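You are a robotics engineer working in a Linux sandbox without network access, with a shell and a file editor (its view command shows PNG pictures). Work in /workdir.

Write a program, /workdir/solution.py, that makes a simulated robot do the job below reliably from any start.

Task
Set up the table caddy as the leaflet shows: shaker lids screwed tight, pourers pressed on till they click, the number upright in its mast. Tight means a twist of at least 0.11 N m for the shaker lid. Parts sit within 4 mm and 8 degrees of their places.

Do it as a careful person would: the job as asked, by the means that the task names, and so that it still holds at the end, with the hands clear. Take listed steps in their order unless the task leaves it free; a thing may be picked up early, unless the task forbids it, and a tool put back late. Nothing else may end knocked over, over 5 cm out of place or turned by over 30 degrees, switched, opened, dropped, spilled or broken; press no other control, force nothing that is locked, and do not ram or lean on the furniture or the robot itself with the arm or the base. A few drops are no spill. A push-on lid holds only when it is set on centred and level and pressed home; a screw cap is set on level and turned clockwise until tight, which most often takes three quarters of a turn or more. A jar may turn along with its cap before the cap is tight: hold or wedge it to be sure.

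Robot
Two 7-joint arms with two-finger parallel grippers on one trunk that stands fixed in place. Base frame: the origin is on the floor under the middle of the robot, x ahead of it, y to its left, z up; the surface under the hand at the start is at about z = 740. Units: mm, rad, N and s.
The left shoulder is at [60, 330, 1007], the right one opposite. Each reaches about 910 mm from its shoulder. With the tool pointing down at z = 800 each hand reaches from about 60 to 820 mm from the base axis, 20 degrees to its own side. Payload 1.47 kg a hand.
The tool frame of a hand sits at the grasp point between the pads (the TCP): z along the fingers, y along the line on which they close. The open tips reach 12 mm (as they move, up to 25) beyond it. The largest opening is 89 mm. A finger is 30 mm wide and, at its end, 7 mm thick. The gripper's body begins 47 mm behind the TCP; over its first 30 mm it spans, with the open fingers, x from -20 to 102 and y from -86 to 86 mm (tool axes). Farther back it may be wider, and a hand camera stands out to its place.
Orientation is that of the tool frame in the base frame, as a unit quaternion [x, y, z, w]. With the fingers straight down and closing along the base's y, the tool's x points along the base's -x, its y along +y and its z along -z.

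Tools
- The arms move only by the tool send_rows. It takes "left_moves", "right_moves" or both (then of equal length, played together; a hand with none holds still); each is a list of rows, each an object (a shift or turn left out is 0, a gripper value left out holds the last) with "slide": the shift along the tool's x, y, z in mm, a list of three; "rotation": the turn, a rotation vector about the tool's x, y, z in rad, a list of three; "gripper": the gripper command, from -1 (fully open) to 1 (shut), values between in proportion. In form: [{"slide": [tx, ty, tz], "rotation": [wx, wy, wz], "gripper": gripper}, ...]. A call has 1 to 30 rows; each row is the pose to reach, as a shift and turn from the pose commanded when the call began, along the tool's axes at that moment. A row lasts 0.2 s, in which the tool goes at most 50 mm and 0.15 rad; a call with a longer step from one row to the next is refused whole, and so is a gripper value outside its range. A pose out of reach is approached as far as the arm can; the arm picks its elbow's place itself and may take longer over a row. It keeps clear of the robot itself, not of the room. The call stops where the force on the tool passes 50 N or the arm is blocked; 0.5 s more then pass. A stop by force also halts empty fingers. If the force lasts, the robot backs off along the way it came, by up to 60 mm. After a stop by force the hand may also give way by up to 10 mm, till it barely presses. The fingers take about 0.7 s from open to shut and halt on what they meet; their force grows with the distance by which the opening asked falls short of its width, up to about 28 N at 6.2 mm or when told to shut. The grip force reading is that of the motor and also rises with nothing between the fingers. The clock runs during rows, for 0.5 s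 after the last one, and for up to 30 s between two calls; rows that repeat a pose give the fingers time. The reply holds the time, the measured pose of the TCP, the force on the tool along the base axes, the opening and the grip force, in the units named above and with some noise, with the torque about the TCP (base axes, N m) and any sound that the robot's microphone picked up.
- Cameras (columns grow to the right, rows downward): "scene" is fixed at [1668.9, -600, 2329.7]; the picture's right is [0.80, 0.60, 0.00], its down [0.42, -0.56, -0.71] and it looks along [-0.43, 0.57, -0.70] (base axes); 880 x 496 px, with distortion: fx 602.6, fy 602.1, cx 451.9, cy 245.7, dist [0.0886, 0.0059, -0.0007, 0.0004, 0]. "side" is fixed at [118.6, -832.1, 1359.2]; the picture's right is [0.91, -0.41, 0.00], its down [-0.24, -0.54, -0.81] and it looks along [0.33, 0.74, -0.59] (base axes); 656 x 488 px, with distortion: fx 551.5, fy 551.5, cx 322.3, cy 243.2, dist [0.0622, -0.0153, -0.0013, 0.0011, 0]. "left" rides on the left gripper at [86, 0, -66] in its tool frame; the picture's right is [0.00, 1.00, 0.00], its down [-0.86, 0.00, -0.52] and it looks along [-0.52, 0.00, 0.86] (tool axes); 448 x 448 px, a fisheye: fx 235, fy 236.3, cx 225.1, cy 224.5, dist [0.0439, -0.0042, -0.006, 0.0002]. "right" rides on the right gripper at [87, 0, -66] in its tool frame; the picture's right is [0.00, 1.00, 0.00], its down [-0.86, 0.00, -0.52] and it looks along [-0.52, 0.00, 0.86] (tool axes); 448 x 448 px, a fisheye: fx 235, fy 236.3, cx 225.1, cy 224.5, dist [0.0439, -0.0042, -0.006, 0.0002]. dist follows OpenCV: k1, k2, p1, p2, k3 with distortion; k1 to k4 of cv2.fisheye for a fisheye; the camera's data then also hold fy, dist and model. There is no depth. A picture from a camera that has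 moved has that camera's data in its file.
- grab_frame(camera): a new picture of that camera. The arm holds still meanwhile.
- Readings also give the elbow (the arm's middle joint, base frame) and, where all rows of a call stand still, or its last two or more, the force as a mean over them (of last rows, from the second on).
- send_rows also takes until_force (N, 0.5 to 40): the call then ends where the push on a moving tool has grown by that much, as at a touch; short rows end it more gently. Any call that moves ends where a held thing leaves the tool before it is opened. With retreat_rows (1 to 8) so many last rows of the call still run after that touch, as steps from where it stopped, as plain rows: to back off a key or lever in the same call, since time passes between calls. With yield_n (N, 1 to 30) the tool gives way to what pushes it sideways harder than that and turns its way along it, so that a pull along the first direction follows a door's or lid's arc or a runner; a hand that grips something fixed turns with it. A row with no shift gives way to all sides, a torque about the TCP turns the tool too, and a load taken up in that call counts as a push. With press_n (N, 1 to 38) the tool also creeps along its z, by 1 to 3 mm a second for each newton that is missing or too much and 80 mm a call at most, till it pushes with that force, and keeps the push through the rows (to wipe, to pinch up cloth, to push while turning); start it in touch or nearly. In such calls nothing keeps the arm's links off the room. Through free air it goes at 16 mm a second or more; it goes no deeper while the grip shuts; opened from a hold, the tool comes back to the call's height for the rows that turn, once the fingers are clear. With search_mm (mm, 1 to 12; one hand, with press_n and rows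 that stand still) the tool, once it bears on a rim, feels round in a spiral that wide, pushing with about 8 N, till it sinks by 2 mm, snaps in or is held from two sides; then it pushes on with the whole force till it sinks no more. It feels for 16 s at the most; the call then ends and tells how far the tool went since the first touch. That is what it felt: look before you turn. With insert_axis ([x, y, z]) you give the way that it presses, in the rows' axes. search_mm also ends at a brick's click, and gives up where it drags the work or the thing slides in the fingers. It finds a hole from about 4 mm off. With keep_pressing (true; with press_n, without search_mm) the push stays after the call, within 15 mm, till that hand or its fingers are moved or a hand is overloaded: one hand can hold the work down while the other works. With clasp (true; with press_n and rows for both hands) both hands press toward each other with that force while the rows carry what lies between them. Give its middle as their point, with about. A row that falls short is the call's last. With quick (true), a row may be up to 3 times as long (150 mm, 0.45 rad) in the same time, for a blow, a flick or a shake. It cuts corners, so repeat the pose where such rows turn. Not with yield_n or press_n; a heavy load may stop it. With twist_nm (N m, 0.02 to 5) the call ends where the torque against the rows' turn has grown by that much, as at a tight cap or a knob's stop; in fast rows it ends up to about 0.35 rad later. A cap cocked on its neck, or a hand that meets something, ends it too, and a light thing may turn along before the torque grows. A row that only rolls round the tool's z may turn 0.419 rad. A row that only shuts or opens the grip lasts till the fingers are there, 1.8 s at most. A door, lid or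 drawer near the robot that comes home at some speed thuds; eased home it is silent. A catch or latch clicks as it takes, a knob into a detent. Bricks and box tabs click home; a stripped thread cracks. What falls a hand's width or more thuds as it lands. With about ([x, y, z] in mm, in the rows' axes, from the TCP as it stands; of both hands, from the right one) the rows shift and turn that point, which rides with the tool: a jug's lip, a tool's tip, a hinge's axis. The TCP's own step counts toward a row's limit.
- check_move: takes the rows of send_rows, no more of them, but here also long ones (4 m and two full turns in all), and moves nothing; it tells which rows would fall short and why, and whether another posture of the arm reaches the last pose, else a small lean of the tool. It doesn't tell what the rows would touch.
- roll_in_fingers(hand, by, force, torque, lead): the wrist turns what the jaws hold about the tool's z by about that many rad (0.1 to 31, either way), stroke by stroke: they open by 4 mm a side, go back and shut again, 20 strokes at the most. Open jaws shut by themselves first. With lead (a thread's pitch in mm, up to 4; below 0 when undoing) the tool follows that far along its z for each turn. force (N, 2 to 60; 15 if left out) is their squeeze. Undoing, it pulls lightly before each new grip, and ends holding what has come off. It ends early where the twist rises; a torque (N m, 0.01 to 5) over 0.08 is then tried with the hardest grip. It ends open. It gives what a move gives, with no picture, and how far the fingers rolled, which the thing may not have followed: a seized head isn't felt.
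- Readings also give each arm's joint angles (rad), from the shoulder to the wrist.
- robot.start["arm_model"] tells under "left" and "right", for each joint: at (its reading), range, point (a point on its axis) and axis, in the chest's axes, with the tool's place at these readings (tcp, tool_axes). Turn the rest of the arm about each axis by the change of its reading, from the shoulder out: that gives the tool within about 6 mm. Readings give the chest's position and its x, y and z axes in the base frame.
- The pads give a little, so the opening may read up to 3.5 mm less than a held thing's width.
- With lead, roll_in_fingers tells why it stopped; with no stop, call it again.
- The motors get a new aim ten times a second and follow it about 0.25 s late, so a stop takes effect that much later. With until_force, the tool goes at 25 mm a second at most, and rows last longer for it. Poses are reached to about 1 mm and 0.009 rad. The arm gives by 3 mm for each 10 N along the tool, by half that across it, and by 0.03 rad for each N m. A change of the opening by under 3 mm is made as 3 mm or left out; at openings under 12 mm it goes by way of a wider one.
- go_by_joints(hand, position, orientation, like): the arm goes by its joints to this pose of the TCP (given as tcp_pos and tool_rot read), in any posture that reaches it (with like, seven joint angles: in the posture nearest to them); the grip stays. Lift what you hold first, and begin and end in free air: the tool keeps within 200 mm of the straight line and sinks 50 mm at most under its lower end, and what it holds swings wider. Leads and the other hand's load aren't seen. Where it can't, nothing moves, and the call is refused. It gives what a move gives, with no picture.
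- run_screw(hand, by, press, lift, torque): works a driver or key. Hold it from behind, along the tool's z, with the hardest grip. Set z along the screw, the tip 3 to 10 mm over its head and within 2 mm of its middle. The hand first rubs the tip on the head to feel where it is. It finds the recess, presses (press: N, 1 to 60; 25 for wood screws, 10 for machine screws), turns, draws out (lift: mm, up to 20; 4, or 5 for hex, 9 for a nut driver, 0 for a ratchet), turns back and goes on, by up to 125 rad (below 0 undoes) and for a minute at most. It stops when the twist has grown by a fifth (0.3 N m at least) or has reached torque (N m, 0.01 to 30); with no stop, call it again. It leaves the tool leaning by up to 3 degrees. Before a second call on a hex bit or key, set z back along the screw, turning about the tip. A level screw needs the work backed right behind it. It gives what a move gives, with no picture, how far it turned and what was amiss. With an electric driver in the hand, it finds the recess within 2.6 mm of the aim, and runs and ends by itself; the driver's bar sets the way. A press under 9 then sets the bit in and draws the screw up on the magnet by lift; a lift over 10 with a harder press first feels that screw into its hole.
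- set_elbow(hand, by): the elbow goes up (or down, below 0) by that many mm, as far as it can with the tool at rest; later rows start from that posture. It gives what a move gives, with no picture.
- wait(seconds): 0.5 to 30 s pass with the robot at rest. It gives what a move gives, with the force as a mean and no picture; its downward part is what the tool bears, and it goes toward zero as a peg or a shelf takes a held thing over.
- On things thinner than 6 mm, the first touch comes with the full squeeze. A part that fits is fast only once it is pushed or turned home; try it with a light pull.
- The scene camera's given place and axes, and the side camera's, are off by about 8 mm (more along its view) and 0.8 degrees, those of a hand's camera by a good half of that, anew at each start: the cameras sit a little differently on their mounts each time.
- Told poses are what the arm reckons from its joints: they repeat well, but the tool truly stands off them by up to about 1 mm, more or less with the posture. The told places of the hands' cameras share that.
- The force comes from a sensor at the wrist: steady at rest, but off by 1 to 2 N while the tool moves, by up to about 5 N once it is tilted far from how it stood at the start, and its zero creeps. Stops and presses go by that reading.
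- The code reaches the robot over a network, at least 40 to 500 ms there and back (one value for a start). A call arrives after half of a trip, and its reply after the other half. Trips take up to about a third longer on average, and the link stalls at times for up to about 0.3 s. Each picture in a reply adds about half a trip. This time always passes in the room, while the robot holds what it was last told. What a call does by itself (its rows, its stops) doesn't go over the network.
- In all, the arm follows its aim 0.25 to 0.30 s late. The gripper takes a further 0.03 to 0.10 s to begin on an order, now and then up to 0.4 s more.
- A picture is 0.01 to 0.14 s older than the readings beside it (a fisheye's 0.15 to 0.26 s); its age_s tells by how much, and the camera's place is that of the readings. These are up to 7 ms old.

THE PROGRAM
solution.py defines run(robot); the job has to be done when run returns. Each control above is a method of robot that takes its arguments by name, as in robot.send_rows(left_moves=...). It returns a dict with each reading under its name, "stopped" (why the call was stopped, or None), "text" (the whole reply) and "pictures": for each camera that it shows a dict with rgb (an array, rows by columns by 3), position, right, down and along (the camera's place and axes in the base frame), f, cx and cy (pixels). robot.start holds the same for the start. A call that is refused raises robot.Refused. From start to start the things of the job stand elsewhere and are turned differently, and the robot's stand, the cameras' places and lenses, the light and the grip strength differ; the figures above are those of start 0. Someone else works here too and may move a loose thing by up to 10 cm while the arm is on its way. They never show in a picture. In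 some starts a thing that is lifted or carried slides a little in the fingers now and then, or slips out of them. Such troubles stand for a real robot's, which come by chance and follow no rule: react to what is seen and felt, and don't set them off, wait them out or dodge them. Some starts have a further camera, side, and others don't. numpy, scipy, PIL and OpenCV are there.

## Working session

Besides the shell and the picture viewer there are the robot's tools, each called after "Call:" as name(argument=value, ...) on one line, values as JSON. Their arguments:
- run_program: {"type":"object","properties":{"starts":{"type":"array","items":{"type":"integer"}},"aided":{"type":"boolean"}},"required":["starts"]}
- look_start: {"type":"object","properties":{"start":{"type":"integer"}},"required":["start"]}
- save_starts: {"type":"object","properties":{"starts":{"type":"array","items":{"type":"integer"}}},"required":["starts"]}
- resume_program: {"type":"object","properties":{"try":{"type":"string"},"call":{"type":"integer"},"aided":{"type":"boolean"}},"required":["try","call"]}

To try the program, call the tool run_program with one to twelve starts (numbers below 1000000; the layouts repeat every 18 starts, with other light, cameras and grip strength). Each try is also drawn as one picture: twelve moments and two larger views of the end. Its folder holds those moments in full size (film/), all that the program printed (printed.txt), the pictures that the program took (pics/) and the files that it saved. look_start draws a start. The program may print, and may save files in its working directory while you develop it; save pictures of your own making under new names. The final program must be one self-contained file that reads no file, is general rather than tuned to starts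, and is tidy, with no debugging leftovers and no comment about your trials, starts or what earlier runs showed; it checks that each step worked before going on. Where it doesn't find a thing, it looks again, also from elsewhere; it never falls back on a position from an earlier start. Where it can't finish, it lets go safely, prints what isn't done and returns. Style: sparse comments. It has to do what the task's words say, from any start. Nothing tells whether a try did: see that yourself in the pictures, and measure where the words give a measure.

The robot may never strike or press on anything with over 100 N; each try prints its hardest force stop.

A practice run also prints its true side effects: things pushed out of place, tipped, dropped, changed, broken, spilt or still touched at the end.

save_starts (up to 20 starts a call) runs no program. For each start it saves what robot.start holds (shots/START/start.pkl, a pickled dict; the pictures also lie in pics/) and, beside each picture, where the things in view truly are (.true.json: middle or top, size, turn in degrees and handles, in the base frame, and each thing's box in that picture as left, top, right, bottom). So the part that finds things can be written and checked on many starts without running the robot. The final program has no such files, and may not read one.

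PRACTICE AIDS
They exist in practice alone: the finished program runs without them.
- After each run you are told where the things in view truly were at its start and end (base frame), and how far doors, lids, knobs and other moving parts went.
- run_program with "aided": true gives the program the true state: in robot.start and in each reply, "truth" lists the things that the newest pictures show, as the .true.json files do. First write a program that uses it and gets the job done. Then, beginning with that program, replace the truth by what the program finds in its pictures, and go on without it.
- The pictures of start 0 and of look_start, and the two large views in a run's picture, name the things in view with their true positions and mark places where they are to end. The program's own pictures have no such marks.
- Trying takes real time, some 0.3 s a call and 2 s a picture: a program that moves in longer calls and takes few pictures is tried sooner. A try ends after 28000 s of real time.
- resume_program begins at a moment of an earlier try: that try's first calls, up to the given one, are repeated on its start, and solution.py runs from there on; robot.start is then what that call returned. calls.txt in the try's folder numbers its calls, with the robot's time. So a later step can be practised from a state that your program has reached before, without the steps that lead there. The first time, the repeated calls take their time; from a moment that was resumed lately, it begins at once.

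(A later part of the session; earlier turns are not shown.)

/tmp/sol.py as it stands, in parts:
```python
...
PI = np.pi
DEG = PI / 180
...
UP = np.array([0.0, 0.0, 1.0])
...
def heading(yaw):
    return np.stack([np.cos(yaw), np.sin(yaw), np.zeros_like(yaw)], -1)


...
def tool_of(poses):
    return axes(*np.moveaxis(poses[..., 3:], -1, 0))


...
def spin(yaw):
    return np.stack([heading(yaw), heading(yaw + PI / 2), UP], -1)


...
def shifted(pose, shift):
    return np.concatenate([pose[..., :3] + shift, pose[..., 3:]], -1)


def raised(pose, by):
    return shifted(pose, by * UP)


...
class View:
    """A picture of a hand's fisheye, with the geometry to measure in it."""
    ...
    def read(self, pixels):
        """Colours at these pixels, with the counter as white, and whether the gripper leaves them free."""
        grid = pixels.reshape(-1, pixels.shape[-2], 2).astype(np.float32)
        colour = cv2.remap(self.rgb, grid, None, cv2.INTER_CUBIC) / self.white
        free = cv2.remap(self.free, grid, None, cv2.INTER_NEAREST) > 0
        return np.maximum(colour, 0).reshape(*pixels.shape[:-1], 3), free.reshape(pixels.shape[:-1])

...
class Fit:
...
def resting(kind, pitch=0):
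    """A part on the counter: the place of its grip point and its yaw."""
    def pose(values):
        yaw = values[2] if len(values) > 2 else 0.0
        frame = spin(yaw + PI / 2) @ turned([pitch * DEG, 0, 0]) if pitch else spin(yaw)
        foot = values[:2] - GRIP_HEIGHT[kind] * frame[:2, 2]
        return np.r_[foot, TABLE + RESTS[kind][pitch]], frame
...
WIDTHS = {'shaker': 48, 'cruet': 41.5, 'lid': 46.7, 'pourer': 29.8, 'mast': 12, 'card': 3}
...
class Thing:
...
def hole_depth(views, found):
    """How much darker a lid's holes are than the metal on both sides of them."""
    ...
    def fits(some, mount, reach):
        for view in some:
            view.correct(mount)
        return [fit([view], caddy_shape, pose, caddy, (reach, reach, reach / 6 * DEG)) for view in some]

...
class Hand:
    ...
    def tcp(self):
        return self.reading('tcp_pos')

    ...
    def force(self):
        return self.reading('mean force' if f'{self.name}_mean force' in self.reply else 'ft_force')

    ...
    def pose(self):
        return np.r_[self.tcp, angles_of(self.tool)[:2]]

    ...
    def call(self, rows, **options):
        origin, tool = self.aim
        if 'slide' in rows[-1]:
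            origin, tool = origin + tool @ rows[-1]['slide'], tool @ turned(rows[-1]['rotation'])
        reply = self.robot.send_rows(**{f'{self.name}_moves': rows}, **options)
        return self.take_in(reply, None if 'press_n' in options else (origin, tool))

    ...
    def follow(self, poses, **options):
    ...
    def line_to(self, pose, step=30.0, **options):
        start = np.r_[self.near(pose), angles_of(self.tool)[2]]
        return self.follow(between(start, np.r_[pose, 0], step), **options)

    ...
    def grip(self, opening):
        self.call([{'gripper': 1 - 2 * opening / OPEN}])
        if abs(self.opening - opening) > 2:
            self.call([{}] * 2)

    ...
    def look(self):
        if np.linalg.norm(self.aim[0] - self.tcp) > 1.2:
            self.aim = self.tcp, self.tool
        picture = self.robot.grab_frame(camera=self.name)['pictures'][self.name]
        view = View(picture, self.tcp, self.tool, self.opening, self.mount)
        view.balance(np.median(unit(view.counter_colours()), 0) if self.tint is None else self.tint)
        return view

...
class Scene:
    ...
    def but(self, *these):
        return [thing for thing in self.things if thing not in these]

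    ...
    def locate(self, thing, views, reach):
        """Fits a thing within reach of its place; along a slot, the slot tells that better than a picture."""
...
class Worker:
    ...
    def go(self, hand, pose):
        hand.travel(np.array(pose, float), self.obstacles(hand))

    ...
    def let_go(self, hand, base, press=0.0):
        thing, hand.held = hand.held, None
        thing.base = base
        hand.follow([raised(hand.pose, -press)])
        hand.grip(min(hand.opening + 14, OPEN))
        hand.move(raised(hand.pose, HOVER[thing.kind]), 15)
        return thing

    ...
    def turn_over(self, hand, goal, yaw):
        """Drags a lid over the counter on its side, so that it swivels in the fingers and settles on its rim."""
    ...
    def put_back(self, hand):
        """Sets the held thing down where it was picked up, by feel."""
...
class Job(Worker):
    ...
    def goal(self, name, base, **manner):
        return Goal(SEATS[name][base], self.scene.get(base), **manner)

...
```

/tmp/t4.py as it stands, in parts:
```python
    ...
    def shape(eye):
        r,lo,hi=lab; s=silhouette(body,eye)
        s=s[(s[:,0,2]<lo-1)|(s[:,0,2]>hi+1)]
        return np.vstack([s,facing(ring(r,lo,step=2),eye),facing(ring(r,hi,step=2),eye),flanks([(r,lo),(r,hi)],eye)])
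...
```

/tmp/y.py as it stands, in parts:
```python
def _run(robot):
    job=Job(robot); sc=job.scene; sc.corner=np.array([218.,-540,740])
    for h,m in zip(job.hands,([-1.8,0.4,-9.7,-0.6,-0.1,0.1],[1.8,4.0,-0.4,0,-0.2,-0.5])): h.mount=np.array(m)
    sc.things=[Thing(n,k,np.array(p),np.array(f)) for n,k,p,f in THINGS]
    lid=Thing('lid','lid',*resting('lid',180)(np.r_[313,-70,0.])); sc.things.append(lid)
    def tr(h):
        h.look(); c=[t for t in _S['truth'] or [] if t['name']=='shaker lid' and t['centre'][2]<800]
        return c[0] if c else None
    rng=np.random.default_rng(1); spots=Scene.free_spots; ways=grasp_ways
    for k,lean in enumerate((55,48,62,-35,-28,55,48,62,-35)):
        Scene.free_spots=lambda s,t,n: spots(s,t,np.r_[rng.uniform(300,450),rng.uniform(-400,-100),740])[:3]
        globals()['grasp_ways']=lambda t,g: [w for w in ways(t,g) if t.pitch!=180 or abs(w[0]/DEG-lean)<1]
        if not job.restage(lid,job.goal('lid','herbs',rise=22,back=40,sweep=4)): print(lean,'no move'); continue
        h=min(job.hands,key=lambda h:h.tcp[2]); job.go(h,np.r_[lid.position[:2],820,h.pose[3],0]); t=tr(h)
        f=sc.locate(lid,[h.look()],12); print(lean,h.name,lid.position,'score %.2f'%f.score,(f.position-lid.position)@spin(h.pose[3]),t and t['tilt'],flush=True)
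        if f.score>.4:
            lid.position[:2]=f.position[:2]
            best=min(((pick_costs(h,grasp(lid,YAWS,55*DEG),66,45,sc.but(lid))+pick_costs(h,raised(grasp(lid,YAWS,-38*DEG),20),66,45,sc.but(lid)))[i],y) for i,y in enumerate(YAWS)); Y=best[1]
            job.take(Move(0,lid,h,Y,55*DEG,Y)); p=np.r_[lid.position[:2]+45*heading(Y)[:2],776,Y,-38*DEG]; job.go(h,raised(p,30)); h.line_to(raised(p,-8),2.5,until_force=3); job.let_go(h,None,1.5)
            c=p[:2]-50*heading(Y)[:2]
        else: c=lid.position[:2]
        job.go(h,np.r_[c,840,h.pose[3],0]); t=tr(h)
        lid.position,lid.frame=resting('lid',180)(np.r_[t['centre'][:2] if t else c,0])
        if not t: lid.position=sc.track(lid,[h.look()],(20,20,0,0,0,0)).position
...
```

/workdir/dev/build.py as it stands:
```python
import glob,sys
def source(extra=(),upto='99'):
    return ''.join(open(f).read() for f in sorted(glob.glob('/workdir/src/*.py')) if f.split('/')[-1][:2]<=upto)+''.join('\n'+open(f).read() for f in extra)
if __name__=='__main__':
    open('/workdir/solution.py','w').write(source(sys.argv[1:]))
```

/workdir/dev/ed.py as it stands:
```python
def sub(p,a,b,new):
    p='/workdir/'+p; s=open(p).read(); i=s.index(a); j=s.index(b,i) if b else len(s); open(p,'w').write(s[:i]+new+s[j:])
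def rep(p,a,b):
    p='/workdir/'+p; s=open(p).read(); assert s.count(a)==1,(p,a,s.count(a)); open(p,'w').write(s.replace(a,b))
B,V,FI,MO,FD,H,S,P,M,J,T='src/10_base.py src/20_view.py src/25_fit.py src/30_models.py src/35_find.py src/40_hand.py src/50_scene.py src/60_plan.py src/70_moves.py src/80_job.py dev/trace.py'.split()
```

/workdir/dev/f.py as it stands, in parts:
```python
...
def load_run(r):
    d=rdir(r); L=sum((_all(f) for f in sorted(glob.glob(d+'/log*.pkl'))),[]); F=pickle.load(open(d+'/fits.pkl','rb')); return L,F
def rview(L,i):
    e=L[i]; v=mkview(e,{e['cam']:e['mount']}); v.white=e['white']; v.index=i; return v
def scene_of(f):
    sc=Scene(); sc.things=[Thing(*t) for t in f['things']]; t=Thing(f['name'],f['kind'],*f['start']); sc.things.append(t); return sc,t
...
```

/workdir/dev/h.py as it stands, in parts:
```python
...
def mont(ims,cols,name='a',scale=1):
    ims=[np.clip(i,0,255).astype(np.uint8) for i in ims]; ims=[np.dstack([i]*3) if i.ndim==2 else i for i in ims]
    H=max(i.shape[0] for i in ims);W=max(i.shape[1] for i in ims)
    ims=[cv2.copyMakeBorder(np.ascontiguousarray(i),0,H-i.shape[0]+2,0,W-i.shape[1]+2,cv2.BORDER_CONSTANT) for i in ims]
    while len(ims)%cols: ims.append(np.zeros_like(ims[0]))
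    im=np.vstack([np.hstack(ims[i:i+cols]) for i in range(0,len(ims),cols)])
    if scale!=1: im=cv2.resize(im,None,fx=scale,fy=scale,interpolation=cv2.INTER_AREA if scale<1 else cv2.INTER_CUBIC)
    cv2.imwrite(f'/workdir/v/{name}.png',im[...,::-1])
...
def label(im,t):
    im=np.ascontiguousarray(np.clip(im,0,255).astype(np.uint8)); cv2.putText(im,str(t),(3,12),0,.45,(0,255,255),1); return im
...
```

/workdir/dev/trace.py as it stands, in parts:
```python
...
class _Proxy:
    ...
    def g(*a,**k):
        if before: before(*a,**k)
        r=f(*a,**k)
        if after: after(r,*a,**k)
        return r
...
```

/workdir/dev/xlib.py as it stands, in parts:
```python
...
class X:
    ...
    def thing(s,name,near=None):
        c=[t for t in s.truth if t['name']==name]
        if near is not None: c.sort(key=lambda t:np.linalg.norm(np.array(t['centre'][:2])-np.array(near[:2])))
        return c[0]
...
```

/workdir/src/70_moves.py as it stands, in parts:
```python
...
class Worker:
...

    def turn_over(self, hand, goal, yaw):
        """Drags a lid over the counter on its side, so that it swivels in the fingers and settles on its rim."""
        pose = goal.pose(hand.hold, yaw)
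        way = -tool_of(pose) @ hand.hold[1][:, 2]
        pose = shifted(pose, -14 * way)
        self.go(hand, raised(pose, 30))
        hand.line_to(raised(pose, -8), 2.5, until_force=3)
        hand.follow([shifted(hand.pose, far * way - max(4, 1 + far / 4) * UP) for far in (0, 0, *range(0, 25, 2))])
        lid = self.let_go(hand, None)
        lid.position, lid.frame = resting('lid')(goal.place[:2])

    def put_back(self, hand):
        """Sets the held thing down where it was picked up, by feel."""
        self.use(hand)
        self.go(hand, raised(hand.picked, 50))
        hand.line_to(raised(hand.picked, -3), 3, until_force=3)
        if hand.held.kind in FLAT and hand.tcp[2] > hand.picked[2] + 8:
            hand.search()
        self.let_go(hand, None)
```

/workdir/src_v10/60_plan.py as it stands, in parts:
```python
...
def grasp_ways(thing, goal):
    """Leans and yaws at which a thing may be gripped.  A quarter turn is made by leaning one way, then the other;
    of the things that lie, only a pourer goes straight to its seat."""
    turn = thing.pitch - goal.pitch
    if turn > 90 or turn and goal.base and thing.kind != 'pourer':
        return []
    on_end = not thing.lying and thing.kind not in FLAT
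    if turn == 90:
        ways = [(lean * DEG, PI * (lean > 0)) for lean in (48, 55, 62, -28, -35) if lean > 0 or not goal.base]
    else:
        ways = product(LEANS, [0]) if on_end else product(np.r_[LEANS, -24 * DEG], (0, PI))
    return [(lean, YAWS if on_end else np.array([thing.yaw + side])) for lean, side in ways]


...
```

Call:
resume_program(try="057_start201", call=1007, aided=true)

```text
start 201: the program ran to its end; ended at 1653 s after 22 calls; force stops 0; side effects: none; picture: runs/058_start201/film.png
truly, at the start (base frame, mm): table caddy middle [498.0, -48.0, 756.0], turned 88.0 degrees; cheese shaker middle [489.0, 168.0, 777.0], turned 15.0 degrees; chili shaker middle [412.0, 196.0, 777.0], turned -75.0 degrees; herb shaker middle [283.0, 123.0, 777.0], turned 125.0 degrees; oil cruet middle [359.0, 62.0, 793.0], turned 22.0 degrees; vinegar cruet middle [310.0, 210.0, 793.0], turned 14.0 degrees; number mast middle [505.0, -220.0, 815.0], turned -90.0 degrees; table number card middle [505.0, -305.0, 776.0], turned -90.0 degrees; shaker lid middle [330.0, -439.0, 749.0], turned -76.0 degrees; shaker lid middle [376.0, -269.0, 749.0], turned 50.0 degrees; shaker lid middle [328.0, -33.0, 749.0], turned 146.0 degrees; pourer middle [269.0, -279.0, 755.0], turned -43.0 degrees; pourer middle [627.0, -269.0, 755.0], turned 25.0 degrees; number holder middle [505.0, -265.0, 751.0], turned -90.0 degrees; caddy leaflet middle [688.0, 18.0, 873.0], turned -91.0 degrees
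truly, at the end (base frame, mm): table caddy middle [497.0, -47.0, 756.0], turned 89.0 degrees; cheese shaker middle [530.0, -117.0, 785.0], turned 77.0 degrees; chili shaker middle [531.0, -48.0, 785.0], turned -127.0 degrees; herb shaker middle [533.0, 20.0, 785.0], turned 105.0 degrees; oil cruet middle [359.0, 62.0, 793.0], turned 22.0 degrees; vinegar cruet middle [310.0, 210.0, 793.0], turned 14.0 degrees; number mast middle [505.0, -220.0, 815.0], turned -90.0 degrees; table number card middle [505.0, -305.0, 776.0], turned -90.0 degrees; shaker lid middle [531.0, -48.0, 819.0], turned -158.0 degrees; shaker lid middle [530.0, -117.0, 819.0], turned -81.0 degrees; shaker lid middle [301.0, -161.0, 749.0], turned 115.0 degrees; pourer middle [269.0, -279.0, 755.0], turned -43.0 degrees; pourer middle [627.0, -269.0, 755.0], turned 25.0 degrees; number holder middle [505.0, -265.0, 751.0], turned -90.0 degrees; portion collar middle [340.0, 480.0, 746.0], turned -90.0 degrees; portion collar middle [340.0, 545.0, 746.0], turned -90.0 degrees
46.8 27.9  90 [-8.7  0.1 19.5]
46.8 16.2  90 [-8.7  0.1 19.5]
0 772.3 [-1.3 -2.6 12.6] [-6.9 37.   3. ] 46.8  90 [-7.7 -0.5 19.7]
4 767.3 [-3.9  2.   9.1] [ -3.2  27.4 -11. ] 46.4  90 [-11.9  -0.2  16.6]
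8 767.3 [-1.9  0.5  2.9] [-0.4 12.  -6. ] 46.4  90 [-11.7  -0.1  16.3]
12 767.5 [ 0.1 -0.3 -1. ] [ 1.6 14.3 -4. ] 46.4  90 [-11.7   0.2  16.6]
16 767.7 [ 0.  -0.6 -1.2] [ 3.9 12.4 -5. ] 46.4  90 [-11.5  -0.1  16.7]
20 767.5 [-2.7 -0.5  3.4] [ 4.8 18.2 -3. ] 46.4  90 [-11.6  -0.4  16.7]
24 767.2 [-7.6 -1.3 11.6] [ 5.9 36.7  2. ] 46.4  89 [-11.6   0.3  16.5]
 180 [-26.9  -1.9  49.9]
 180 [-1.2 -0.7 83. ]
```

```bash
cd /workdir; cat > /tmp/y2.py <<'E'
def _run(robot):
    job=Job(robot); h=job.hands[1]; Y=h.pose[3]
    def truth():
        h.look(); c=[t for t in _S['truth'] or [] if t['name']=='shaker lid' and t['centre'][2]<815 and t['centre'][0]<430]
        return ' %s %s'%(c[0]['tilt'],(np.array(c[0]['centre'])-h.tcp)@h.tool) if c else ' ?'
    p=h.pose
    if ASK: h.grip(ASK); h.call([{}]*2)
    for a0 in 0,10,20,30,40:
        h.follow([shifted(p,a*heading(Y)-(1+a/6)*UP) for a in range(a0+2,a0+11,2)]); print(a0+10,h.tcp[2],h.force@spin(Y),h.opening,truth())
    h.grip(75); print(truth())
ASK=45.3
E
python3 dev/build.py dev/trace.py /tmp/y2.py
```

```text
(no output)
```

Call:
resume_program(try="057_start201", call=1007, aided=true)

```text
start 201: the program ran to its end; ended at 1653 s after 14 calls; force stops 0; side effects: none; picture: runs/059_start201/film.png
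truly, at the start (base frame, mm): table caddy middle [498.0, -48.0, 756.0], turned 88.0 degrees; cheese shaker middle [489.0, 168.0, 777.0], turned 15.0 degrees; chili shaker middle [412.0, 196.0, 777.0], turned -75.0 degrees; herb shaker middle [283.0, 123.0, 777.0], turned 125.0 degrees; oil cruet middle [359.0, 62.0, 793.0], turned 22.0 degrees; vinegar cruet middle [310.0, 210.0, 793.0], turned 14.0 degrees; number mast middle [505.0, -220.0, 815.0], turned -90.0 degrees; table number card middle [505.0, -305.0, 776.0], turned -90.0 degrees; shaker lid middle [330.0, -439.0, 749.0], turned -76.0 degrees; shaker lid middle [376.0, -269.0, 749.0], turned 50.0 degrees; shaker lid middle [328.0, -33.0, 749.0], turned 146.0 degrees; pourer middle [269.0, -279.0, 755.0], turned -43.0 degrees; pourer middle [627.0, -269.0, 755.0], turned 25.0 degrees; number holder middle [505.0, -265.0, 751.0], turned -90.0 degrees; caddy leaflet middle [688.0, 18.0, 873.0], turned -91.0 degrees
truly, at the end (base frame, mm): table caddy middle [497.0, -47.0, 756.0], turned 89.0 degrees; cheese shaker middle [530.0, -117.0, 785.0], turned 77.0 degrees; chili shaker middle [531.0, -48.0, 785.0], turned -127.0 degrees; herb shaker middle [533.0, 20.0, 785.0], turned 105.0 degrees; oil cruet middle [359.0, 62.0, 793.0], turned 22.0 degrees; vinegar cruet middle [310.0, 210.0, 793.0], turned 14.0 degrees; number mast middle [505.0, -220.0, 815.0], turned -90.0 degrees; table number card middle [505.0, -305.0, 776.0], turned -90.0 degrees; shaker lid middle [531.0, -48.0, 819.0], turned -158.0 degrees; shaker lid middle [530.0, -117.0, 819.0], turned -81.0 degrees; shaker lid middle [344.0, -218.0, 749.0], turned -44.0 degrees; pourer middle [269.0, -279.0, 755.0], turned -43.0 degrees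; pourer middle [627.0, -269.0, 755.0], turned 25.0 degrees; number holder middle [505.0, -265.0, 751.0], turned -90.0 degrees; portion collar middle [340.0, 480.0, 746.0], turned -90.0 degrees; portion collar middle [340.0, 545.0, 746.0], turned -90.0 degrees
10 772.4 [-5.  -1.8 11.1] 46.8  90 [-8.2 -0.  19. ]
20 768.4 [-3.   3.4  8.3] 46.0  71 [-13.2   0.6  16.4]
30 767.7 [-6.1  4.  10.9] 46.0  63 [-13.4   0.4  16. ]
40 767.2 [-8.1 -0.9 20.1] 47.6  8 [ 7.7  0.2 13.5]
50 767.4 [-21.   -3.3  37.1] 47.6  8 [ 8.6  0.3 13.1]
 0 [10.8  1.  15.3]
```

```bash
cd /workdir/dev; python3 - <<'E'
from ed import *
sub(M,"    def turn_over(","    def put_back(",'''    def turn_over(self, hand, goal, yaw):
        """Drags a lid over the counter on its side, so that it swivels in a light grip and settles on its rim."""
        pose = goal.pose(hand.hold, yaw)
        way = -tool_of(pose) @ hand.hold[1][:, 2]
        pose = shifted(pose, -20 * way)
        self.go(hand, raised(pose, 30))
        hand.line_to(raised(pose, -8), 2.5, until_force=3)
        hand.grip(WIDTHS['lid'] - 1.4)
        hand.line_to(shifted(hand.pose, 36 * way - 8 * UP), 2, until_force=22)
        lid = self.let_go(hand, None)
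        lid.position, lid.frame = resting('lid')((lid.position - 5 * way)[:2])

''')
E
cd ..; sed -i 's/        else: c=lid.position\[:2\]/        else: c=lid.position[:2]-np.sign(lean)*38*heading(h.pose[3])[:2]/; s/enumerate((55,48,62,-35,-28,55,48,62,-35))/enumerate((48,62,-35,-28,55,48,62,-35,55))/' /tmp/y.py; python3 dev/build.py dev/trace.py /tmp/y.py
```

```text
(no output)
```

Call:
resume_program(try="051_start201", call=939, aided=true)

```text
start 201: the program ran to its end; ended at 1946 s after 271 calls; force stops 0; side effects: none; picture: runs/060_start201/film.png
truly, at the start (base frame, mm): table caddy middle [498.0, -48.0, 756.0], turned 88.0 degrees; cheese shaker middle [489.0, 168.0, 777.0], turned 15.0 degrees; chili shaker middle [412.0, 196.0, 777.0], turned -75.0 degrees; herb shaker middle [283.0, 123.0, 777.0], turned 125.0 degrees; oil cruet middle [359.0, 62.0, 793.0], turned 22.0 degrees; vinegar cruet middle [310.0, 210.0, 793.0], turned 14.0 degrees; number mast middle [505.0, -220.0, 815.0], turned -90.0 degrees; table number card middle [505.0, -305.0, 776.0], turned -90.0 degrees; shaker lid middle [330.0, -439.0, 749.0], turned -76.0 degrees; shaker lid middle [376.0, -269.0, 749.0], turned 50.0 degrees; shaker lid middle [328.0, -33.0, 749.0], turned 146.0 degrees; pourer middle [269.0, -279.0, 755.0], turned -43.0 degrees; pourer middle [627.0, -269.0, 755.0], turned 25.0 degrees; number holder middle [505.0, -265.0, 751.0], turned -90.0 degrees; caddy leaflet middle [688.0, 18.0, 873.0], turned -91.0 degrees
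truly, at the end (base frame, mm): 
48 right [ 318.3 -112.8  740. ] score 0.70 [1.6 1.  1.7] 0
62 right [ 329.8 -198.6  740. ] score -0.11 [-15.7  -1.9  -1.1] None
-35 right [ 327.  -160.2  740. ] score -0.02 [14.5 -5.7  4.8] None
-28 right [ 392.4 -262.6  740. ] score -0.08 [-3.8  1.5  4.3] None
55 right [ 397.5 -392.3  740. ] score 0.76 [-1.7 -0.3  1.7] 0
48 right [ 394.4 -267.9  740. ] score 0.52 [ 4.4 -0.2  0.2] 0
EXC in g
    r=f(*a,**k)
  File "solution.py", line 1623, in seize
    self.scene.measure(thing, [view], 4 if thing.base else 12)
    ~~~~~~~~~~~~~~~~~~^^^^^^^^^^^^^^^^^^^^^^^^^^^^^^^^^^^^^^^^
  File "solution.py", line 1171, in measure
    raise Lost(thing)
<run_path>.Lost: the lid is not where it was
```

```bash
cd /workdir; grep -vE "'off'|look|until_force': 12" runs/060_start201/notes.txt | sed 's/ j [-0-9. ]*/ /; s/  */ /g; s/the force on the tool changed.*/FORCE/' | grep -B3 -A7 "== turn_over" | grep -E "fit|'g': 1|turn_over|force': (3|22)|'g': -0" | cut -c1-170; cd dev; python3 - <<'E'
from f import *
L,F=load_run('060')
idx=[i for i,e in enumerate(L) if e['tag']=='turn_over' and L[i-1]['tag']!='turn_over']
mont([label(L[j]['pic']['rgb'][60:400,54:394].copy(),str(j)) for j in [i-1 for i in idx]+idx],6)
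E
```

```text
[14 1551s] fit 5 lid v 1 (2.5, 2.5, 2.5, 0, 0, 0.0) score 0.51 seen 1.00 d [ 0.3 0.1 -3.8] err [ 0.9 -2.6 -3.5] tilt 180.0/180
[15 1553s] > r 1 {'g': 1} [319.5 -78.8 768.2] 129.9 48.1 F [-0.1, -0.4, -0.9] Tz -0.03 w 46.8 
[16 1554s] == turn_over right 
[22 1566s] > r 18 {'until_force': 3} [ 329.3 -127.6 773.9] 130.0 -42.0 F [-0.1, -0.1, 1.1] Tz 0.01 w 46.8 FORCE
[23 1567s] > r 1 {'g': -0.02} [ 329.3 -127.7 773.9] 129.9 -41.9 F [0.3, -0.1, 0.7] Tz -0.01 w 46.8 
[24 1572s] > r 21 {'until_force': 22} [ 308.6 -101.3 768.4] 129.7 -42.5 F [4.0, -2.6, 7.5] Tz 0.0 w 46.0 
[26 1574s] > r 1 {'g': -0.35} [ 309. -101.5 768.5] 129.7 -42.3 F [0.3, -0.1, 0.6] Tz 0.0 w 60.5 
[70 1636s] fit 20 lid v 8 (2.5, 2.5, 2.5, 0, 0, 0.0) score 0.46 seen 1.00 d [-1.1 -0.1 -2.4] err [-2.1 -1.3 -2.1] tilt 180.0/180
[71 1638s] > r 1 {'g': 1} [ 342. -149.5 766. ] -50.1 61.8 F [0.5, 0.1, 0.2] Tz -0.05 w 46.0 
[72 1640s] == turn_over right 
[78 1652s] > r 18 {'until_force': 3} [ 315.4 -180.9 776.7] -49.8 -28.1 F [0.1, -0.7, -0.3] Tz -0.03 w 46.0 FORCE
[79 1653s] > r 1 {'g': -0.02} [ 315.2 -180.9 776.7] -49.8 -28.1 F [-0.2, -0.4, -0.6] Tz -0.03 w 45.2 
[80 1658s] > r 21 {'until_force': 22} [ 338. -208.3 768.5] -49.8 -28.1 F [-0.4, -0.2, -1.0] Tz -0.03 w 45.2 
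[82 1661s] > r 1 {'g': -0.33} [ 337.9 -208.2 768.5] -49.8 -28.1 F [-0.2, -0.4, -0.8] Tz -0.03 w 59.3 
[99 1678s] fit 30 lid v 14 (2.5, 2.5, 2.5, 0, 0, 0.0) score 0.56 seen 0.97 d [-1.5 -1.1 0.3] 
[100 1680s] > r 1 {'g': 1} [ 285.6 -148. 769. ] -40.0 -35.1 F [0.3, -0.5, -0.8] Tz -0.01 w 46.8 
[101 1681s] == turn_over right 
[107 1693s] > r 18 {'until_force': 3} [ 328.8 -162. 765.7] -50.2 55.1 F [0.0, 0.2, 0.8] Tz -0.02 w 46.8 FORCE
[108 1694s] > r 1 {'g': -0.02} [ 328.8 -162.2 765.7] -50.2 55.1 F [0.5, 0.1, 0.3] Tz -0.04 w 46.8 
[109 1698s] > r 21 {'until_force': 22} [ 317. -148.1 765.4] -50.7 56.3 F [0.3, 0.5, 0.9] Tz -0.09 w 46.8 FORCE
[111 1700s] > r 1 {'g': -0.37} [ 317.1 -148.4 765.4] -50.6 56.4 F [0.7, 0.3, 0.3] Tz -0.09 w 60.8 
[132 1723s] fit 40 lid v 20 (2.5, 2.5, 2.5, 0, 0, 0.0) score 0.50 seen 1.00 d [-9.7 1.3 -0.6] 
[133 1725s] > r 1 {'g': 1} [ 337.6 -192.7 768.8] 89.9 -28.0 F [0.4, -0.1, 0.1] Tz -0.03 w 46.8 
[134 1726s] == turn_over right 
[140 1739s] > r 18 {'until_force': 3} [ 393.3 -250.2 765.7] 90.0 62.1 F [-1.1, -0.9, -0.6] Tz -0.15 w 46.8 FORCE
[141 1740s] > r 1 {'g': -0.02} [ 393.1 -250. 765.6] 90.0 62.1 F [-0.9, -0.8, -1.1] Tz -0.12 w 46.8 
[142 1745s] > r 21 {'until_force': 22} [ 392.5 -278.1 763.8] 90.8 63.6 F [-0.7, -0.5, -0.7] Tz -0.11 w 46.4 FORCE
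[144 1747s] > r 1 {'g': -0.36} [ 392.3 -277.7 763.8] 90.8 63.6 F [-0.8, -0.4, -1.3] Tz -0.11 w 60.8 
[165 1777s] fit 50 lid v 26 (2.5, 2.5, 2.5, 0, 0, 0.0) score 0.49 seen 1.00 d [ 0.2 -0.2 -4.1] 
[166 1779s] > r 1 {'g': 1} [ 381.4 -236. 767.4] 100.0 55.1 F [-0.8, -0.3, -1.0] Tz -0.11 w 46.8 
[167 1780s] == turn_over right 
[173 1792s] > r 18 {'until_force': 3} [ 388.6 -410.5 776.4] 69.9 -35.0 F [0.7, 0.4, 0.6] Tz -0.07 w 46.8 FORCE
[174 1793s] > r 1 {'g': -0.02} [ 389.5 -411.3 776.3] 69.9 -35.0 F [1.0, 0.2, -0.3] Tz -0.07 w 46.8 
[175 1798s] > r 21 {'until_force': 22} [ 402.4 -378.9 769.4] 69.9 -35.7 F [-0.4, -2.9, 5.9] Tz -0.09 w 46.0 
[177 1800s] > r 1 {'g': -0.35} [ 403.6 -378.8 769.6] 69.9 -35.7 F [0.7, 0.5, -0.4] Tz -0.04 w 60.5 
[220 1863s] fit 65 lid v 33 (2.5, 2.5, 2.5, 0, 0, 0.0) score 0.49 seen 1.00 d [ 0.1 -0.2 -3.8] err [-2.4 1.7 -3.5] tilt 180.0/180
[221 1865s] > r 1 {'g': 1} [ 391.8 -447.5 767.9] -109.9 48.0 F [1.2, 0.3, -0.1] Tz -0.11 w 46.8 
[222 1867s] == turn_over right 
[228 1878s] > r 18 {'until_force': 3} [ 391.3 -249.8 772.9] -80.2 -42.1 F [-0.5, 0.0, -0.9] Tz -0.07 w 46.8 FORCE
[229 1880s] > r 1 {'g': -0.02} [ 391.2 -249.7 772.9] -80.0 -42.1 F [-0.7, 0.0, -0.8] Tz -0.08 w 46.8 
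[230 1885s] > r 21 {'until_force': 22} [ 397. -282.3 767.3] -79.5 -42.5 F [-2.0, 4.0, 6.3] Tz -0.08 w 46.4 
[232 1887s] > r 1 {'g': -0.36} [ 397. -282.3 767.3] -79.5 -42.5 F [-1.0, -0.2, -0.9] Tz -0.11 w 60.5 
```

View /workdir/v/a.png

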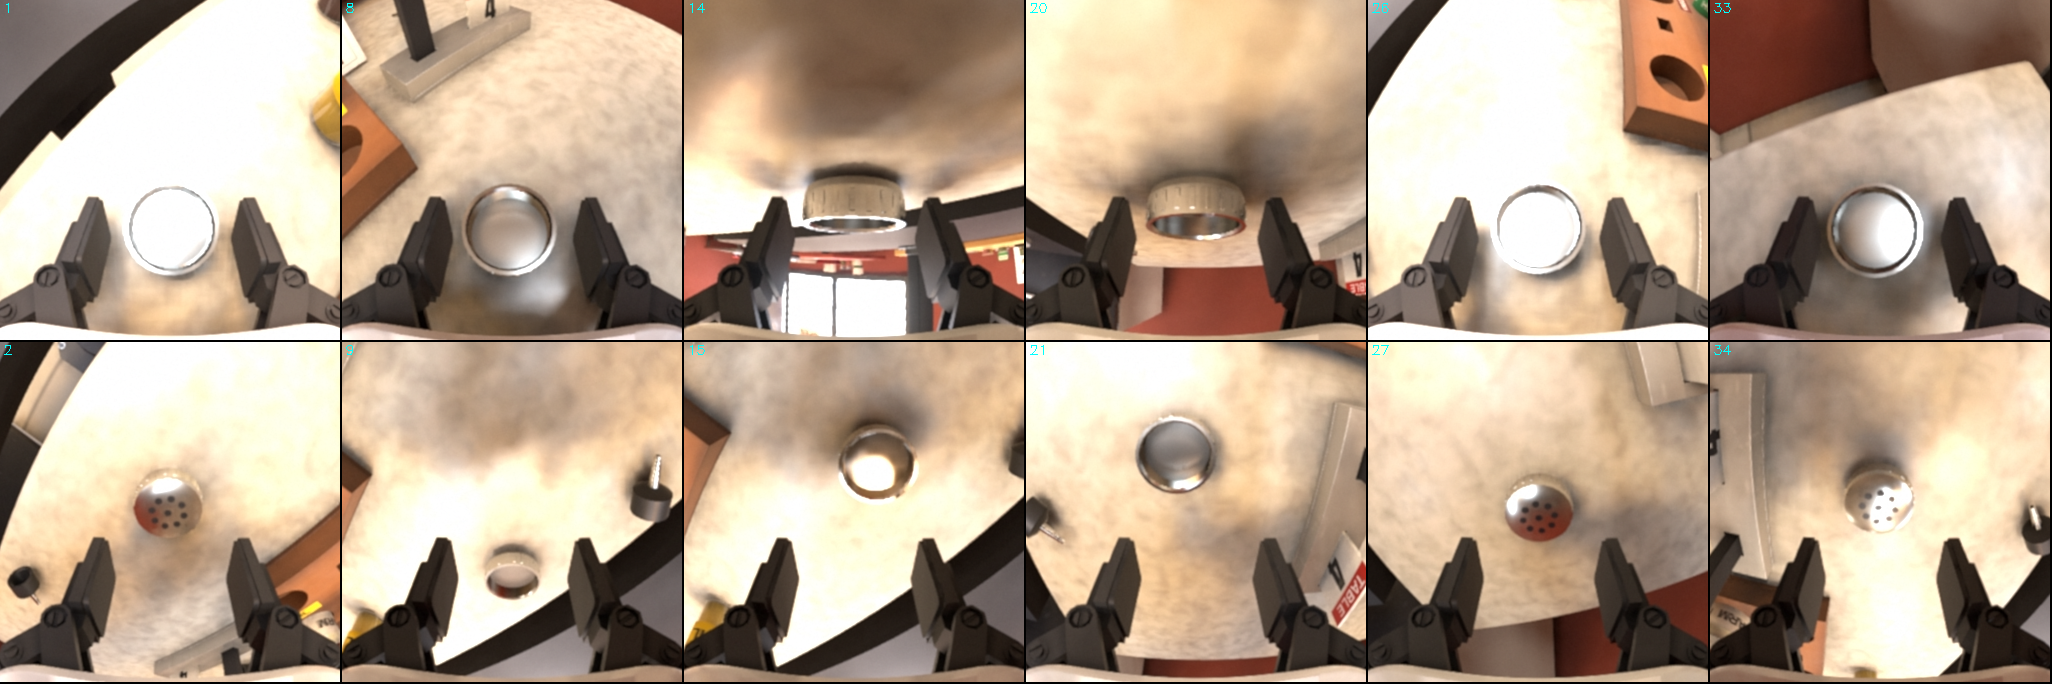

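```bash
cd /workdir/dev; python3 - <<'E'
from ed import *
rep(M,"hand.grip(WIDTHS['lid'] - 1.4)","hand.grip(hand.opening - 1.8)")
rep(P,"""        ways = [(lean * DEG, PI * (lean > 0)) for lean in (48, 55, 62, -28, -35) if lean > 0 or not goal.base]
""","""        leans = (48, 55, 62) + (-28, -35) * (thing.lying and not goal.base)
        ways = [(lean * DEG, PI * (lean > 0)) for lean in leans]
""")
E
cd ..; python3 - <<'E'
s=open('/tmp/y.py').read()
s=s.replace("enumerate((48,62,-35,-28,55,48,62,-35,55))","enumerate((62,55,48,62,55,62,48,62))").replace("c=p[:2]-50*heading(Y)[:2]","c=p[:2]+12*heading(Y)[:2]").replace("lid.position[:2]+45*heading(Y)[:2],776,Y,-38*DEG","lid.position[:2],776,Y,-39*DEG")
open('/tmp/y.py','w').write(s)
E
python3 dev/build.py dev/trace.py /tmp/y.py
```

```text
(no output)
```

Call:
resume_program(try="051_start201", call=939, aided=true)

```text
start 201: the program ran to its end; ended at 2079 s after 350 calls; force stops 0; side effects: none; picture: runs/061_start201/film.png
truly, at the start (base frame, mm): table caddy middle [498.0, -48.0, 756.0], turned 88.0 degrees; cheese shaker middle [489.0, 168.0, 777.0], turned 15.0 degrees; chili shaker middle [412.0, 196.0, 777.0], turned -75.0 degrees; herb shaker middle [283.0, 123.0, 777.0], turned 125.0 degrees; oil cruet middle [359.0, 62.0, 793.0], turned 22.0 degrees; vinegar cruet middle [310.0, 210.0, 793.0], turned 14.0 degrees; number mast middle [505.0, -220.0, 815.0], turned -90.0 degrees; table number card middle [505.0, -305.0, 776.0], turned -90.0 degrees; shaker lid middle [330.0, -439.0, 749.0], turned -76.0 degrees; shaker lid middle [376.0, -269.0, 749.0], turned 50.0 degrees; shaker lid middle [328.0, -33.0, 749.0], turned 146.0 degrees; pourer middle [269.0, -279.0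, 755.0], turned -43.0 degrees; pourer middle [627.0, -269.0, 755.0], turned 25.0 degrees; number holder middle [505.0, -265.0, 751.0], turned -90.0 degrees; caddy leaflet middle [688.0, 18.0, 873.0], turned -91.0 degrees
truly, at the end (base frame, mm): 
62 right [ 330.6 -127.   740. ] score 0.65 [-2.7 -0.4  2.6] 0
55 right [ 330.1 -128.2  740. ] score 0.61 [0.1 3.5 0.2] 0
48 right [ 329.  -161.5  740. ] score 0.58 [1.4 2.4 1.2] 0
62 right [ 396.4 -269.5  740. ] score 0.54 [-0.7 -1.2  0.8] 0
55 right [ 394.6 -410.   740. ] score 0.58 [-3.7 -0.9  1.2] 0
62 right [ 399.7 -269.6  740. ] score 0.40 [ 5.5 -6.3 -4.8] 0
48 right [ 360.6 -233.2  740. ] score 0.45 [ 0.5 -1.4 -3.4] 180
EXC in g
    r=f(*a,**k)
  File "solution.py", line 1624, in seize
    self.scene.measure(thing, [view], 4 if thing.base else 12)
    ~~~~~~~~~~~~~~~~~~^^^^^^^^^^^^^^^^^^^^^^^^^^^^^^^^^^^^^^^^
  File "solution.py", line 1171, in measure
    raise Lost(thing)
<run_path>.Lost: the lid is not where it was
```

```bash
cd /workdir; ./n.sh 061_start201 272 350 | grep -vE "'off'|until_force': 12" | sed 's/ j [-0-9. ]*/ /' | grep -E "fit|'g': 1|turn_over|force': (3|22)|TAKE" | cut -c1-150; sed -n 70,112p src/35_find.py; cd dev; python3 - <<'E'
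from f import *
L,F=load_run('061')
mont([label(L[j]['pic']['rgb'][100:380,84:364].copy(),str(j)) for j in range(len(L)-9,len(L))],5)
E
```

```text
[273 1962s] > r 18 {'until_force': 3} [ 388.8 -248.3 777.5] -70.1 -28.1 F [-0.4, -0.2, -0.4] Tz -0.05 w 46.8 FORCE
[275 1968s] > r 21 {'until_force': 22} [ 403.9 -281.4 772.3] -70.3 -28.4 F [1.8, 2.5, 4.6] Tz -0.13 w 46.4 
[283 1979s] fit 82 lid v 39 (12, 12, 0, 0, 0, 6) score 0.39 seen 1.00 d [-5.2 -9. 0. ] err [-4.4 3.4 0. ] tilt 0.0/0
[283 1979s] fit 83 lid v 39 (2.5, 2.5, 2.5, 0, 0, 1.0) score 0.36 seen 1.00 d [ 0.1 -2.5 1.4] err [0.8 9.9 1.4] tilt 0.0/0
[283 1979s] fit 84 lid v 39 (2.5, 2.5, 2.5, 0, 0, 1.0) score 0.40 seen 1.00 d [-4.1 -7.3 -4.8] err [-3.3 5.2 -4.8] tilt 0.0/0
[287 1985s] TAKE lid right cost 1.3 yaw -80 lean 48 set -70
[293 1995s] fit 85 lid v 41 (12, 12, 0, 0, 0, 0) score 0.26 seen 1.00 d [ 0.5 -1.2 0. ] err [1.2 0.5 0.3] tilt 180.0/0
[293 1995s] fit 86 lid v 41 (2.5, 2.5, 2.5, 0, 0, 0.0) score 0.40 seen 1.00 d [ 0.9 0.3 -7.2] err [-0.3 0.9 -6.9] tilt 180.0/0
[293 1995s] fit 87 lid v 41 (2.5, 2.5, 2.5, 0, 0, 0.0) score 0.39 seen 1.00 d [ 0.9 0.5 -7.3] err [-0.5 0.9 -7. ] tilt 180.0/0
[296 1998s] fit 88 lid v 42 (5, 5, 0, 0, 0, 0) score 0.29 seen 0.97 d [ 0.2 -1.7 0. ] err [1.4 1.1 0.3] tilt 180.0/0
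[296 1998s] fit 89 lid v 42 (2.5, 2.5, 2.5, 0, 0, 0.0) score 0.43 seen 1.00 d [ 0.5 1.1 -4.7] err [-1.4 1.3 -4.4] tilt 180.0/0
[296 1998s] fit 90 lid v 42 (2.5, 2.5, 2.5, 0, 0, 0.0) score 0.41 seen 1.00 d [ 0.3 1.1 -4.3] err [-1.4 1.2 -4. ] tilt 180.0/0
[297 2000s] > r 1 {'g': 1} [ 396.9 -273.1 768. ] -80.1 48.1 F [0.6, 0.6, 0.3] Tz -0.09 w 46.8 
[298 2002s] == turn_over right 
[304 2013s] > r 18 {'until_force': 3} [ 354.8 -215.2 772.7] -69.8 -41.9 F [-0.6, -0.1, -1.1] Tz -0.06 w 46.8 FORCE
[306 2020s] > r 21 {'until_force': 22} [ 365.7 -247. 767.4] -69.6 -42.3 F [-2.7, 4.5, 10.2] Tz -0.05 w 46.4 
[315 2029s] fit 91 lid v 44 (12, 12, 0, 0, 0, 6) score 0.31 seen 1.00 d [-0.8 -3.5 0. ] err [-2.2 0.3 0. ] tilt 0.0/180
[315 2029s] fit 92 lid v 44 (2.5, 2.5, 2.5, 0, 0, 1.0) score 0.44 seen 1.00 d [-1.2 -0.9 -3.5] err [-2.6 2.9 -3.5] tilt 0.0/180
[315 2029s] fit 93 lid v 44 (2.5, 2.5, 2.5, 0, 0, 1.0) score 0.45 seen 1.00 d [-1.1 -1. -3.4] err [-2.6 2.9 -3.4] tilt 0.0/180
[315 2029s] TAKE lid right cost 0.0 yaw 100 lean 55 set 100
[325 2043s] fit 94 lid v 45 (12, 12, 0, 0, 0, 6) score 0.42 seen 1.00 d [ 3.1 -5.4 0. ] err [ 0.5 -2.5 0. ] tilt 0.0/180
[325 2043s] fit 95 lid v 45 (2.5, 2.5, 2.5, 0, 0, 1.0) score 0.32 seen 1.00 d [-0.3 -3. 2.8] err [-2.9 -0.1 2.8] tilt 0.0/180
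[325 2043s] fit 96 lid v 45 (2.5, 2.5, 2.5, 0, 0, 1.0) score 0.47 seen 1.00 d [ 3.5 -4.7 -3.5] err [ 0.9 -1.8 -3.5] tilt 0.0/180
[328 2047s] fit 97 lid v 46 (5, 5, 0, 0, 0, 6) score 0.46 seen 1.00 d [ 0.1 -0.3 0. ] err [ 1.1 -2.1 0. ] tilt 0.0/180
[328 2047s] fit 98 lid v 46 (2.5, 2.5, 2.5, 0, 0, 1.0) score 0.46 seen 1.00 d [ 0.1 -0.3 -0.3] err [ 1.1 -2. -0.3] tilt 0.0/180
[328 2047s] fit 99 lid v 46 (2.5, 2.5, 2.5, 0, 0, 1.0) score 0.46 seen 1.00 d [ 0.1 -0.2 -0.4] err [ 1.1 -2. -0.4] tilt 0.0/180
[329 2049s] > r 1 {'g': 1} [ 365.7 -255. 766.7] 100.0 55.0 F [-0.8, -0.3, -1.0] Tz -0.12 w 46.8 
[336 2062s] > r 18 {'until_force': 3} [ 362.6 -238.3 780.8] 99.9 -39.0 F [0.3, 0.3, 0.4] Tz -0.04 w 46.8 FORCE
[345 2072s] fit 100 lid v 48 (20, 20, 0, 0, 0, 0) score 0.09 seen 1.00 d [ 19.6 -14.7 0. ] 
[345 2072s] TAKE lid right cost 1.7 yaw 90 lean 62 set 90
[350 2079s] fit 101 lid v 49 (12, 12, 0, 0, 0, 0) score 0.09 seen 0.83 d [-12.1 10. 0. ] 
[350 2079s] fit 102 lid v 49 (2.5, 2.5, 2.5, 0, 0, 0.0) score 0.13 seen 1.00 d [-3.2 2.6 0.1] 
[350 2079s] fit 103 lid v 49 (2.5, 2.5, 2.5, 0, 0, 0.0) score 0.09 seen 0.81 d [-12.6 8.2 0. ] 
    if kind == 'card':
        return kind if any(shows_print(view, found) for view in nearest_views(views, found.position)) else None
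    return kind


def hole_depth(views, found):
    """How much darker a lid's holes are than the metal on both sides of them."""
    holes = np.array([(*hole, 18.3) for hole in LID_HOLES])
    around = holes + 4.2 * heading(np.arange(6) * PI / 3)[:, None]
    depths = []
    for view in views:
        colour, free = view.colours(found.position + np.vstack([holes[None], around]) @ found.frame.T)
        shade = np.log(colour.mean(2) + 0.1)
        depths += list(((shade[1:4] + shade[4:]).min(0) / 2 - shade[0])[free.all(0) & ~view.glare(colour[0])])
    return np.median(depths) if len(depths) > 3 else 0.07


def fit_lid(views, pose, start, span, hidden=None):
    """Fits a lid whose turn is the last of the values; the score includes the darkness of its holes."""
    fits = [fit(views, lid_shape, pose, [*start, turn * DEG], [*span, 8 * DEG], hidden) for turn in (-15, 0, 15)]
    for found in fits:
        found.score += np.clip(2 * hole_depth(views, found) - 0.2, -0.3, 0.15)
    return max(fits, key=score_of)


def fit_pourer(views, place, span):
    fits = [fit(views, pourer_shape, resting('pourer'), place, (span, span))]
    for pose in resting('pourer', 90), resting('pourer', 115):
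        rough = [fit(views, pourer_shape, pose, [*place, turn * PI / 4], (span, span, PI / 8)) for turn in range(8)]
        found = fit(views, pourer_shape, pose, max(rough, key=score_of).values, (2, 2, 6 * DEG))
        past_tip = fit(views, lambda eye: flanks([(2.5, 50), (2.5, 75)], eye), pose, found.values, (1.5, 1.5, DEG))
        fits.append(replace(found, score=found.score + min(0.25 - past_tip.score, 0)))
    best = max(fits, key=score_of)
    best.score += min(share(views, best, ring(7, 8)[:, 0], black) - 0.6, 0)
    return best


def score_of(found):
    return found.score


def best_turn(plan, yaws, score, count=1):
    best, best_yaw = -np.inf, 0.0
```

View /workdir/v/a.png

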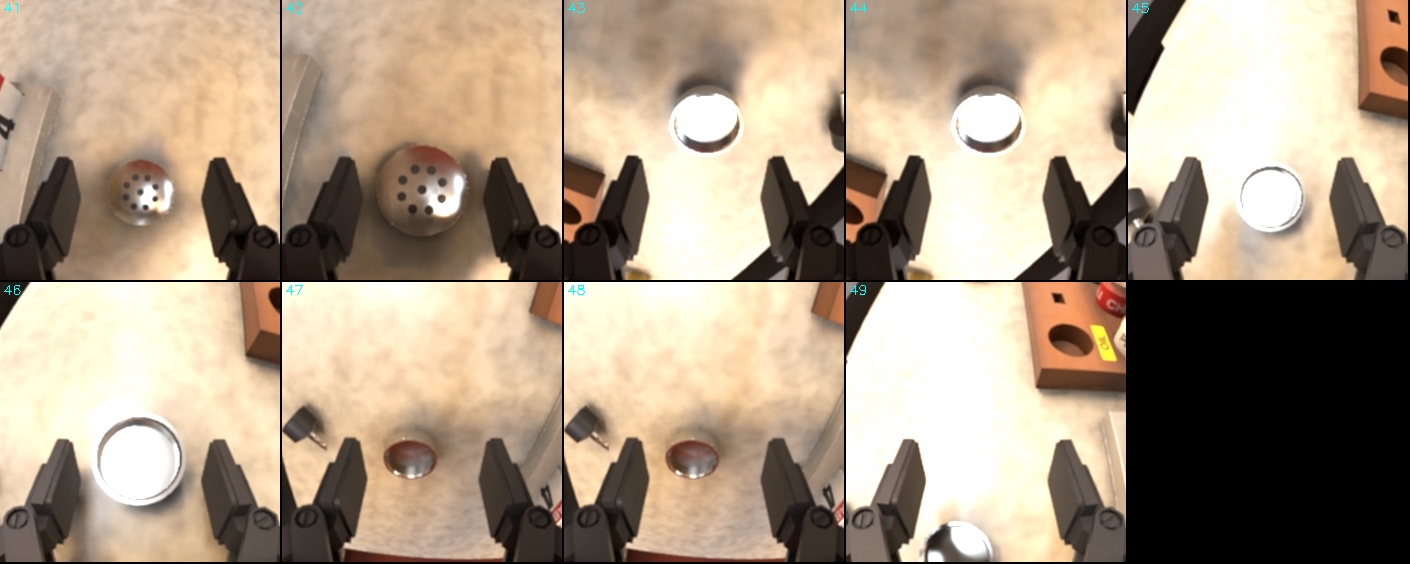

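```bash
cd /workdir/dev; cat > /tmp/hd.py <<'E'
from f import *
import os
from multiprocessing import Pool
def job(d):
    cv2.setNumThreads(1)
    r=os.path.basename(d); out=[]
    try: L,F=load_run(r)
    except Exception as e: return []
    for k,f in enumerate(F):
        if f['kind']!='lid' or tuple(f['span'][:2])!=(12,12) or f['score']<.25 or f['view']>=len(L): continue
        sc,t=scene_of(f)
        if t.lying or t.position[2]>770: continue
        v=rview(L,f['view']); up=Thing('lid','lid',*resting('lid')(t.position[:2])); g=Scene(sc.but(t)).locate(up,[v],12)
        T=[x for x in L[f['view']]['truth'] or [] if x['name']=='shaker lid' and np.linalg.norm(np.array(x['centre'][:2])-t.position[:2])<20]
        gl=View.glare; View.glare=lambda s,c: np.zeros(c.shape[:-1],bool); hd=hole_depth([v],g); View.glare=gl
        out.append((r,k,t.pitch,T[0]['tilt'] if T else None,round(g.score,2),round(float(hd),2),round(float(np.linalg.norm(v.eye-t.position)))))
    return out
if __name__=='__main__':
    ds=[d for d in sorted(glob.glob('/workdir/runs/0*')) if os.path.exists(d+'/fits.pkl') and glob.glob(d+'/log*.pkl') and os.path.basename(d)>='035']
    with Pool(2) as p: R=sum(p.map(job,ds,1),[])
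    pickle.dump(R,open('/tmp/hd.pkl','wb'))
    up=[r for r in R if (r[3] if r[3] is not None else r[2])<90]; dn=[r for r in R if r not in up]
    print(len(up),len(dn),np.percentile([r[5] for r in up],[1,5,25,50]),np.percentile([r[6] for r in R],[0,50,100]))
    for r in sorted(up,key=lambda r:r[5])[:10]: print(*r)
    print()
    for r in sorted(dn,key=lambda r:-r[5])[:10]: print(*r)
E
time PYTHONPATH=.:$PYTHONPATH python3 /tmp/hd.py
```

```text
189 27 [0.27 0.37 0.52 0.64] [128. 162. 188.]
061_start201 82 0 0 0.4 -0.13 170
038_start121 102 0 None 0.83 0.24 164
038_start119 187 0 None 0.81 0.27 180
038_start119 138 0 None 0.83 0.32 175
048_start191 118 0 None 0.78 0.34 157
061_start201 51 0 0 0.55 0.34 170
044_start163 133 0 None 0.85 0.35 161
047_start182 179 0 None 0.8 0.35 162
049_start200 178 0 None 0.76 0.36 166
043_start173 103 0 None 0.8 0.37 179

049_start201 266 180 None 0.65 0.27 162
049_start201 300 180 None 0.46 -0.0 162
049_start201 334 180 None 0.41 -0.0 162
049_start201 368 180 None 0.41 -0.0 163
049_start201 402 180 None 0.4 -0.0 163
049_start201 436 180 None 0.38 -0.0 162
049_start201 470 180 None 0.41 -0.0 162
049_start201 504 180 None 0.4 -0.0 162
051_start201 161 180 None 0.44 -0.0 163
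057_start201 15 180 180 0.41 -0.0 163
real	1m11.386s
user	2m13.023s
sys	0m5.977s
```

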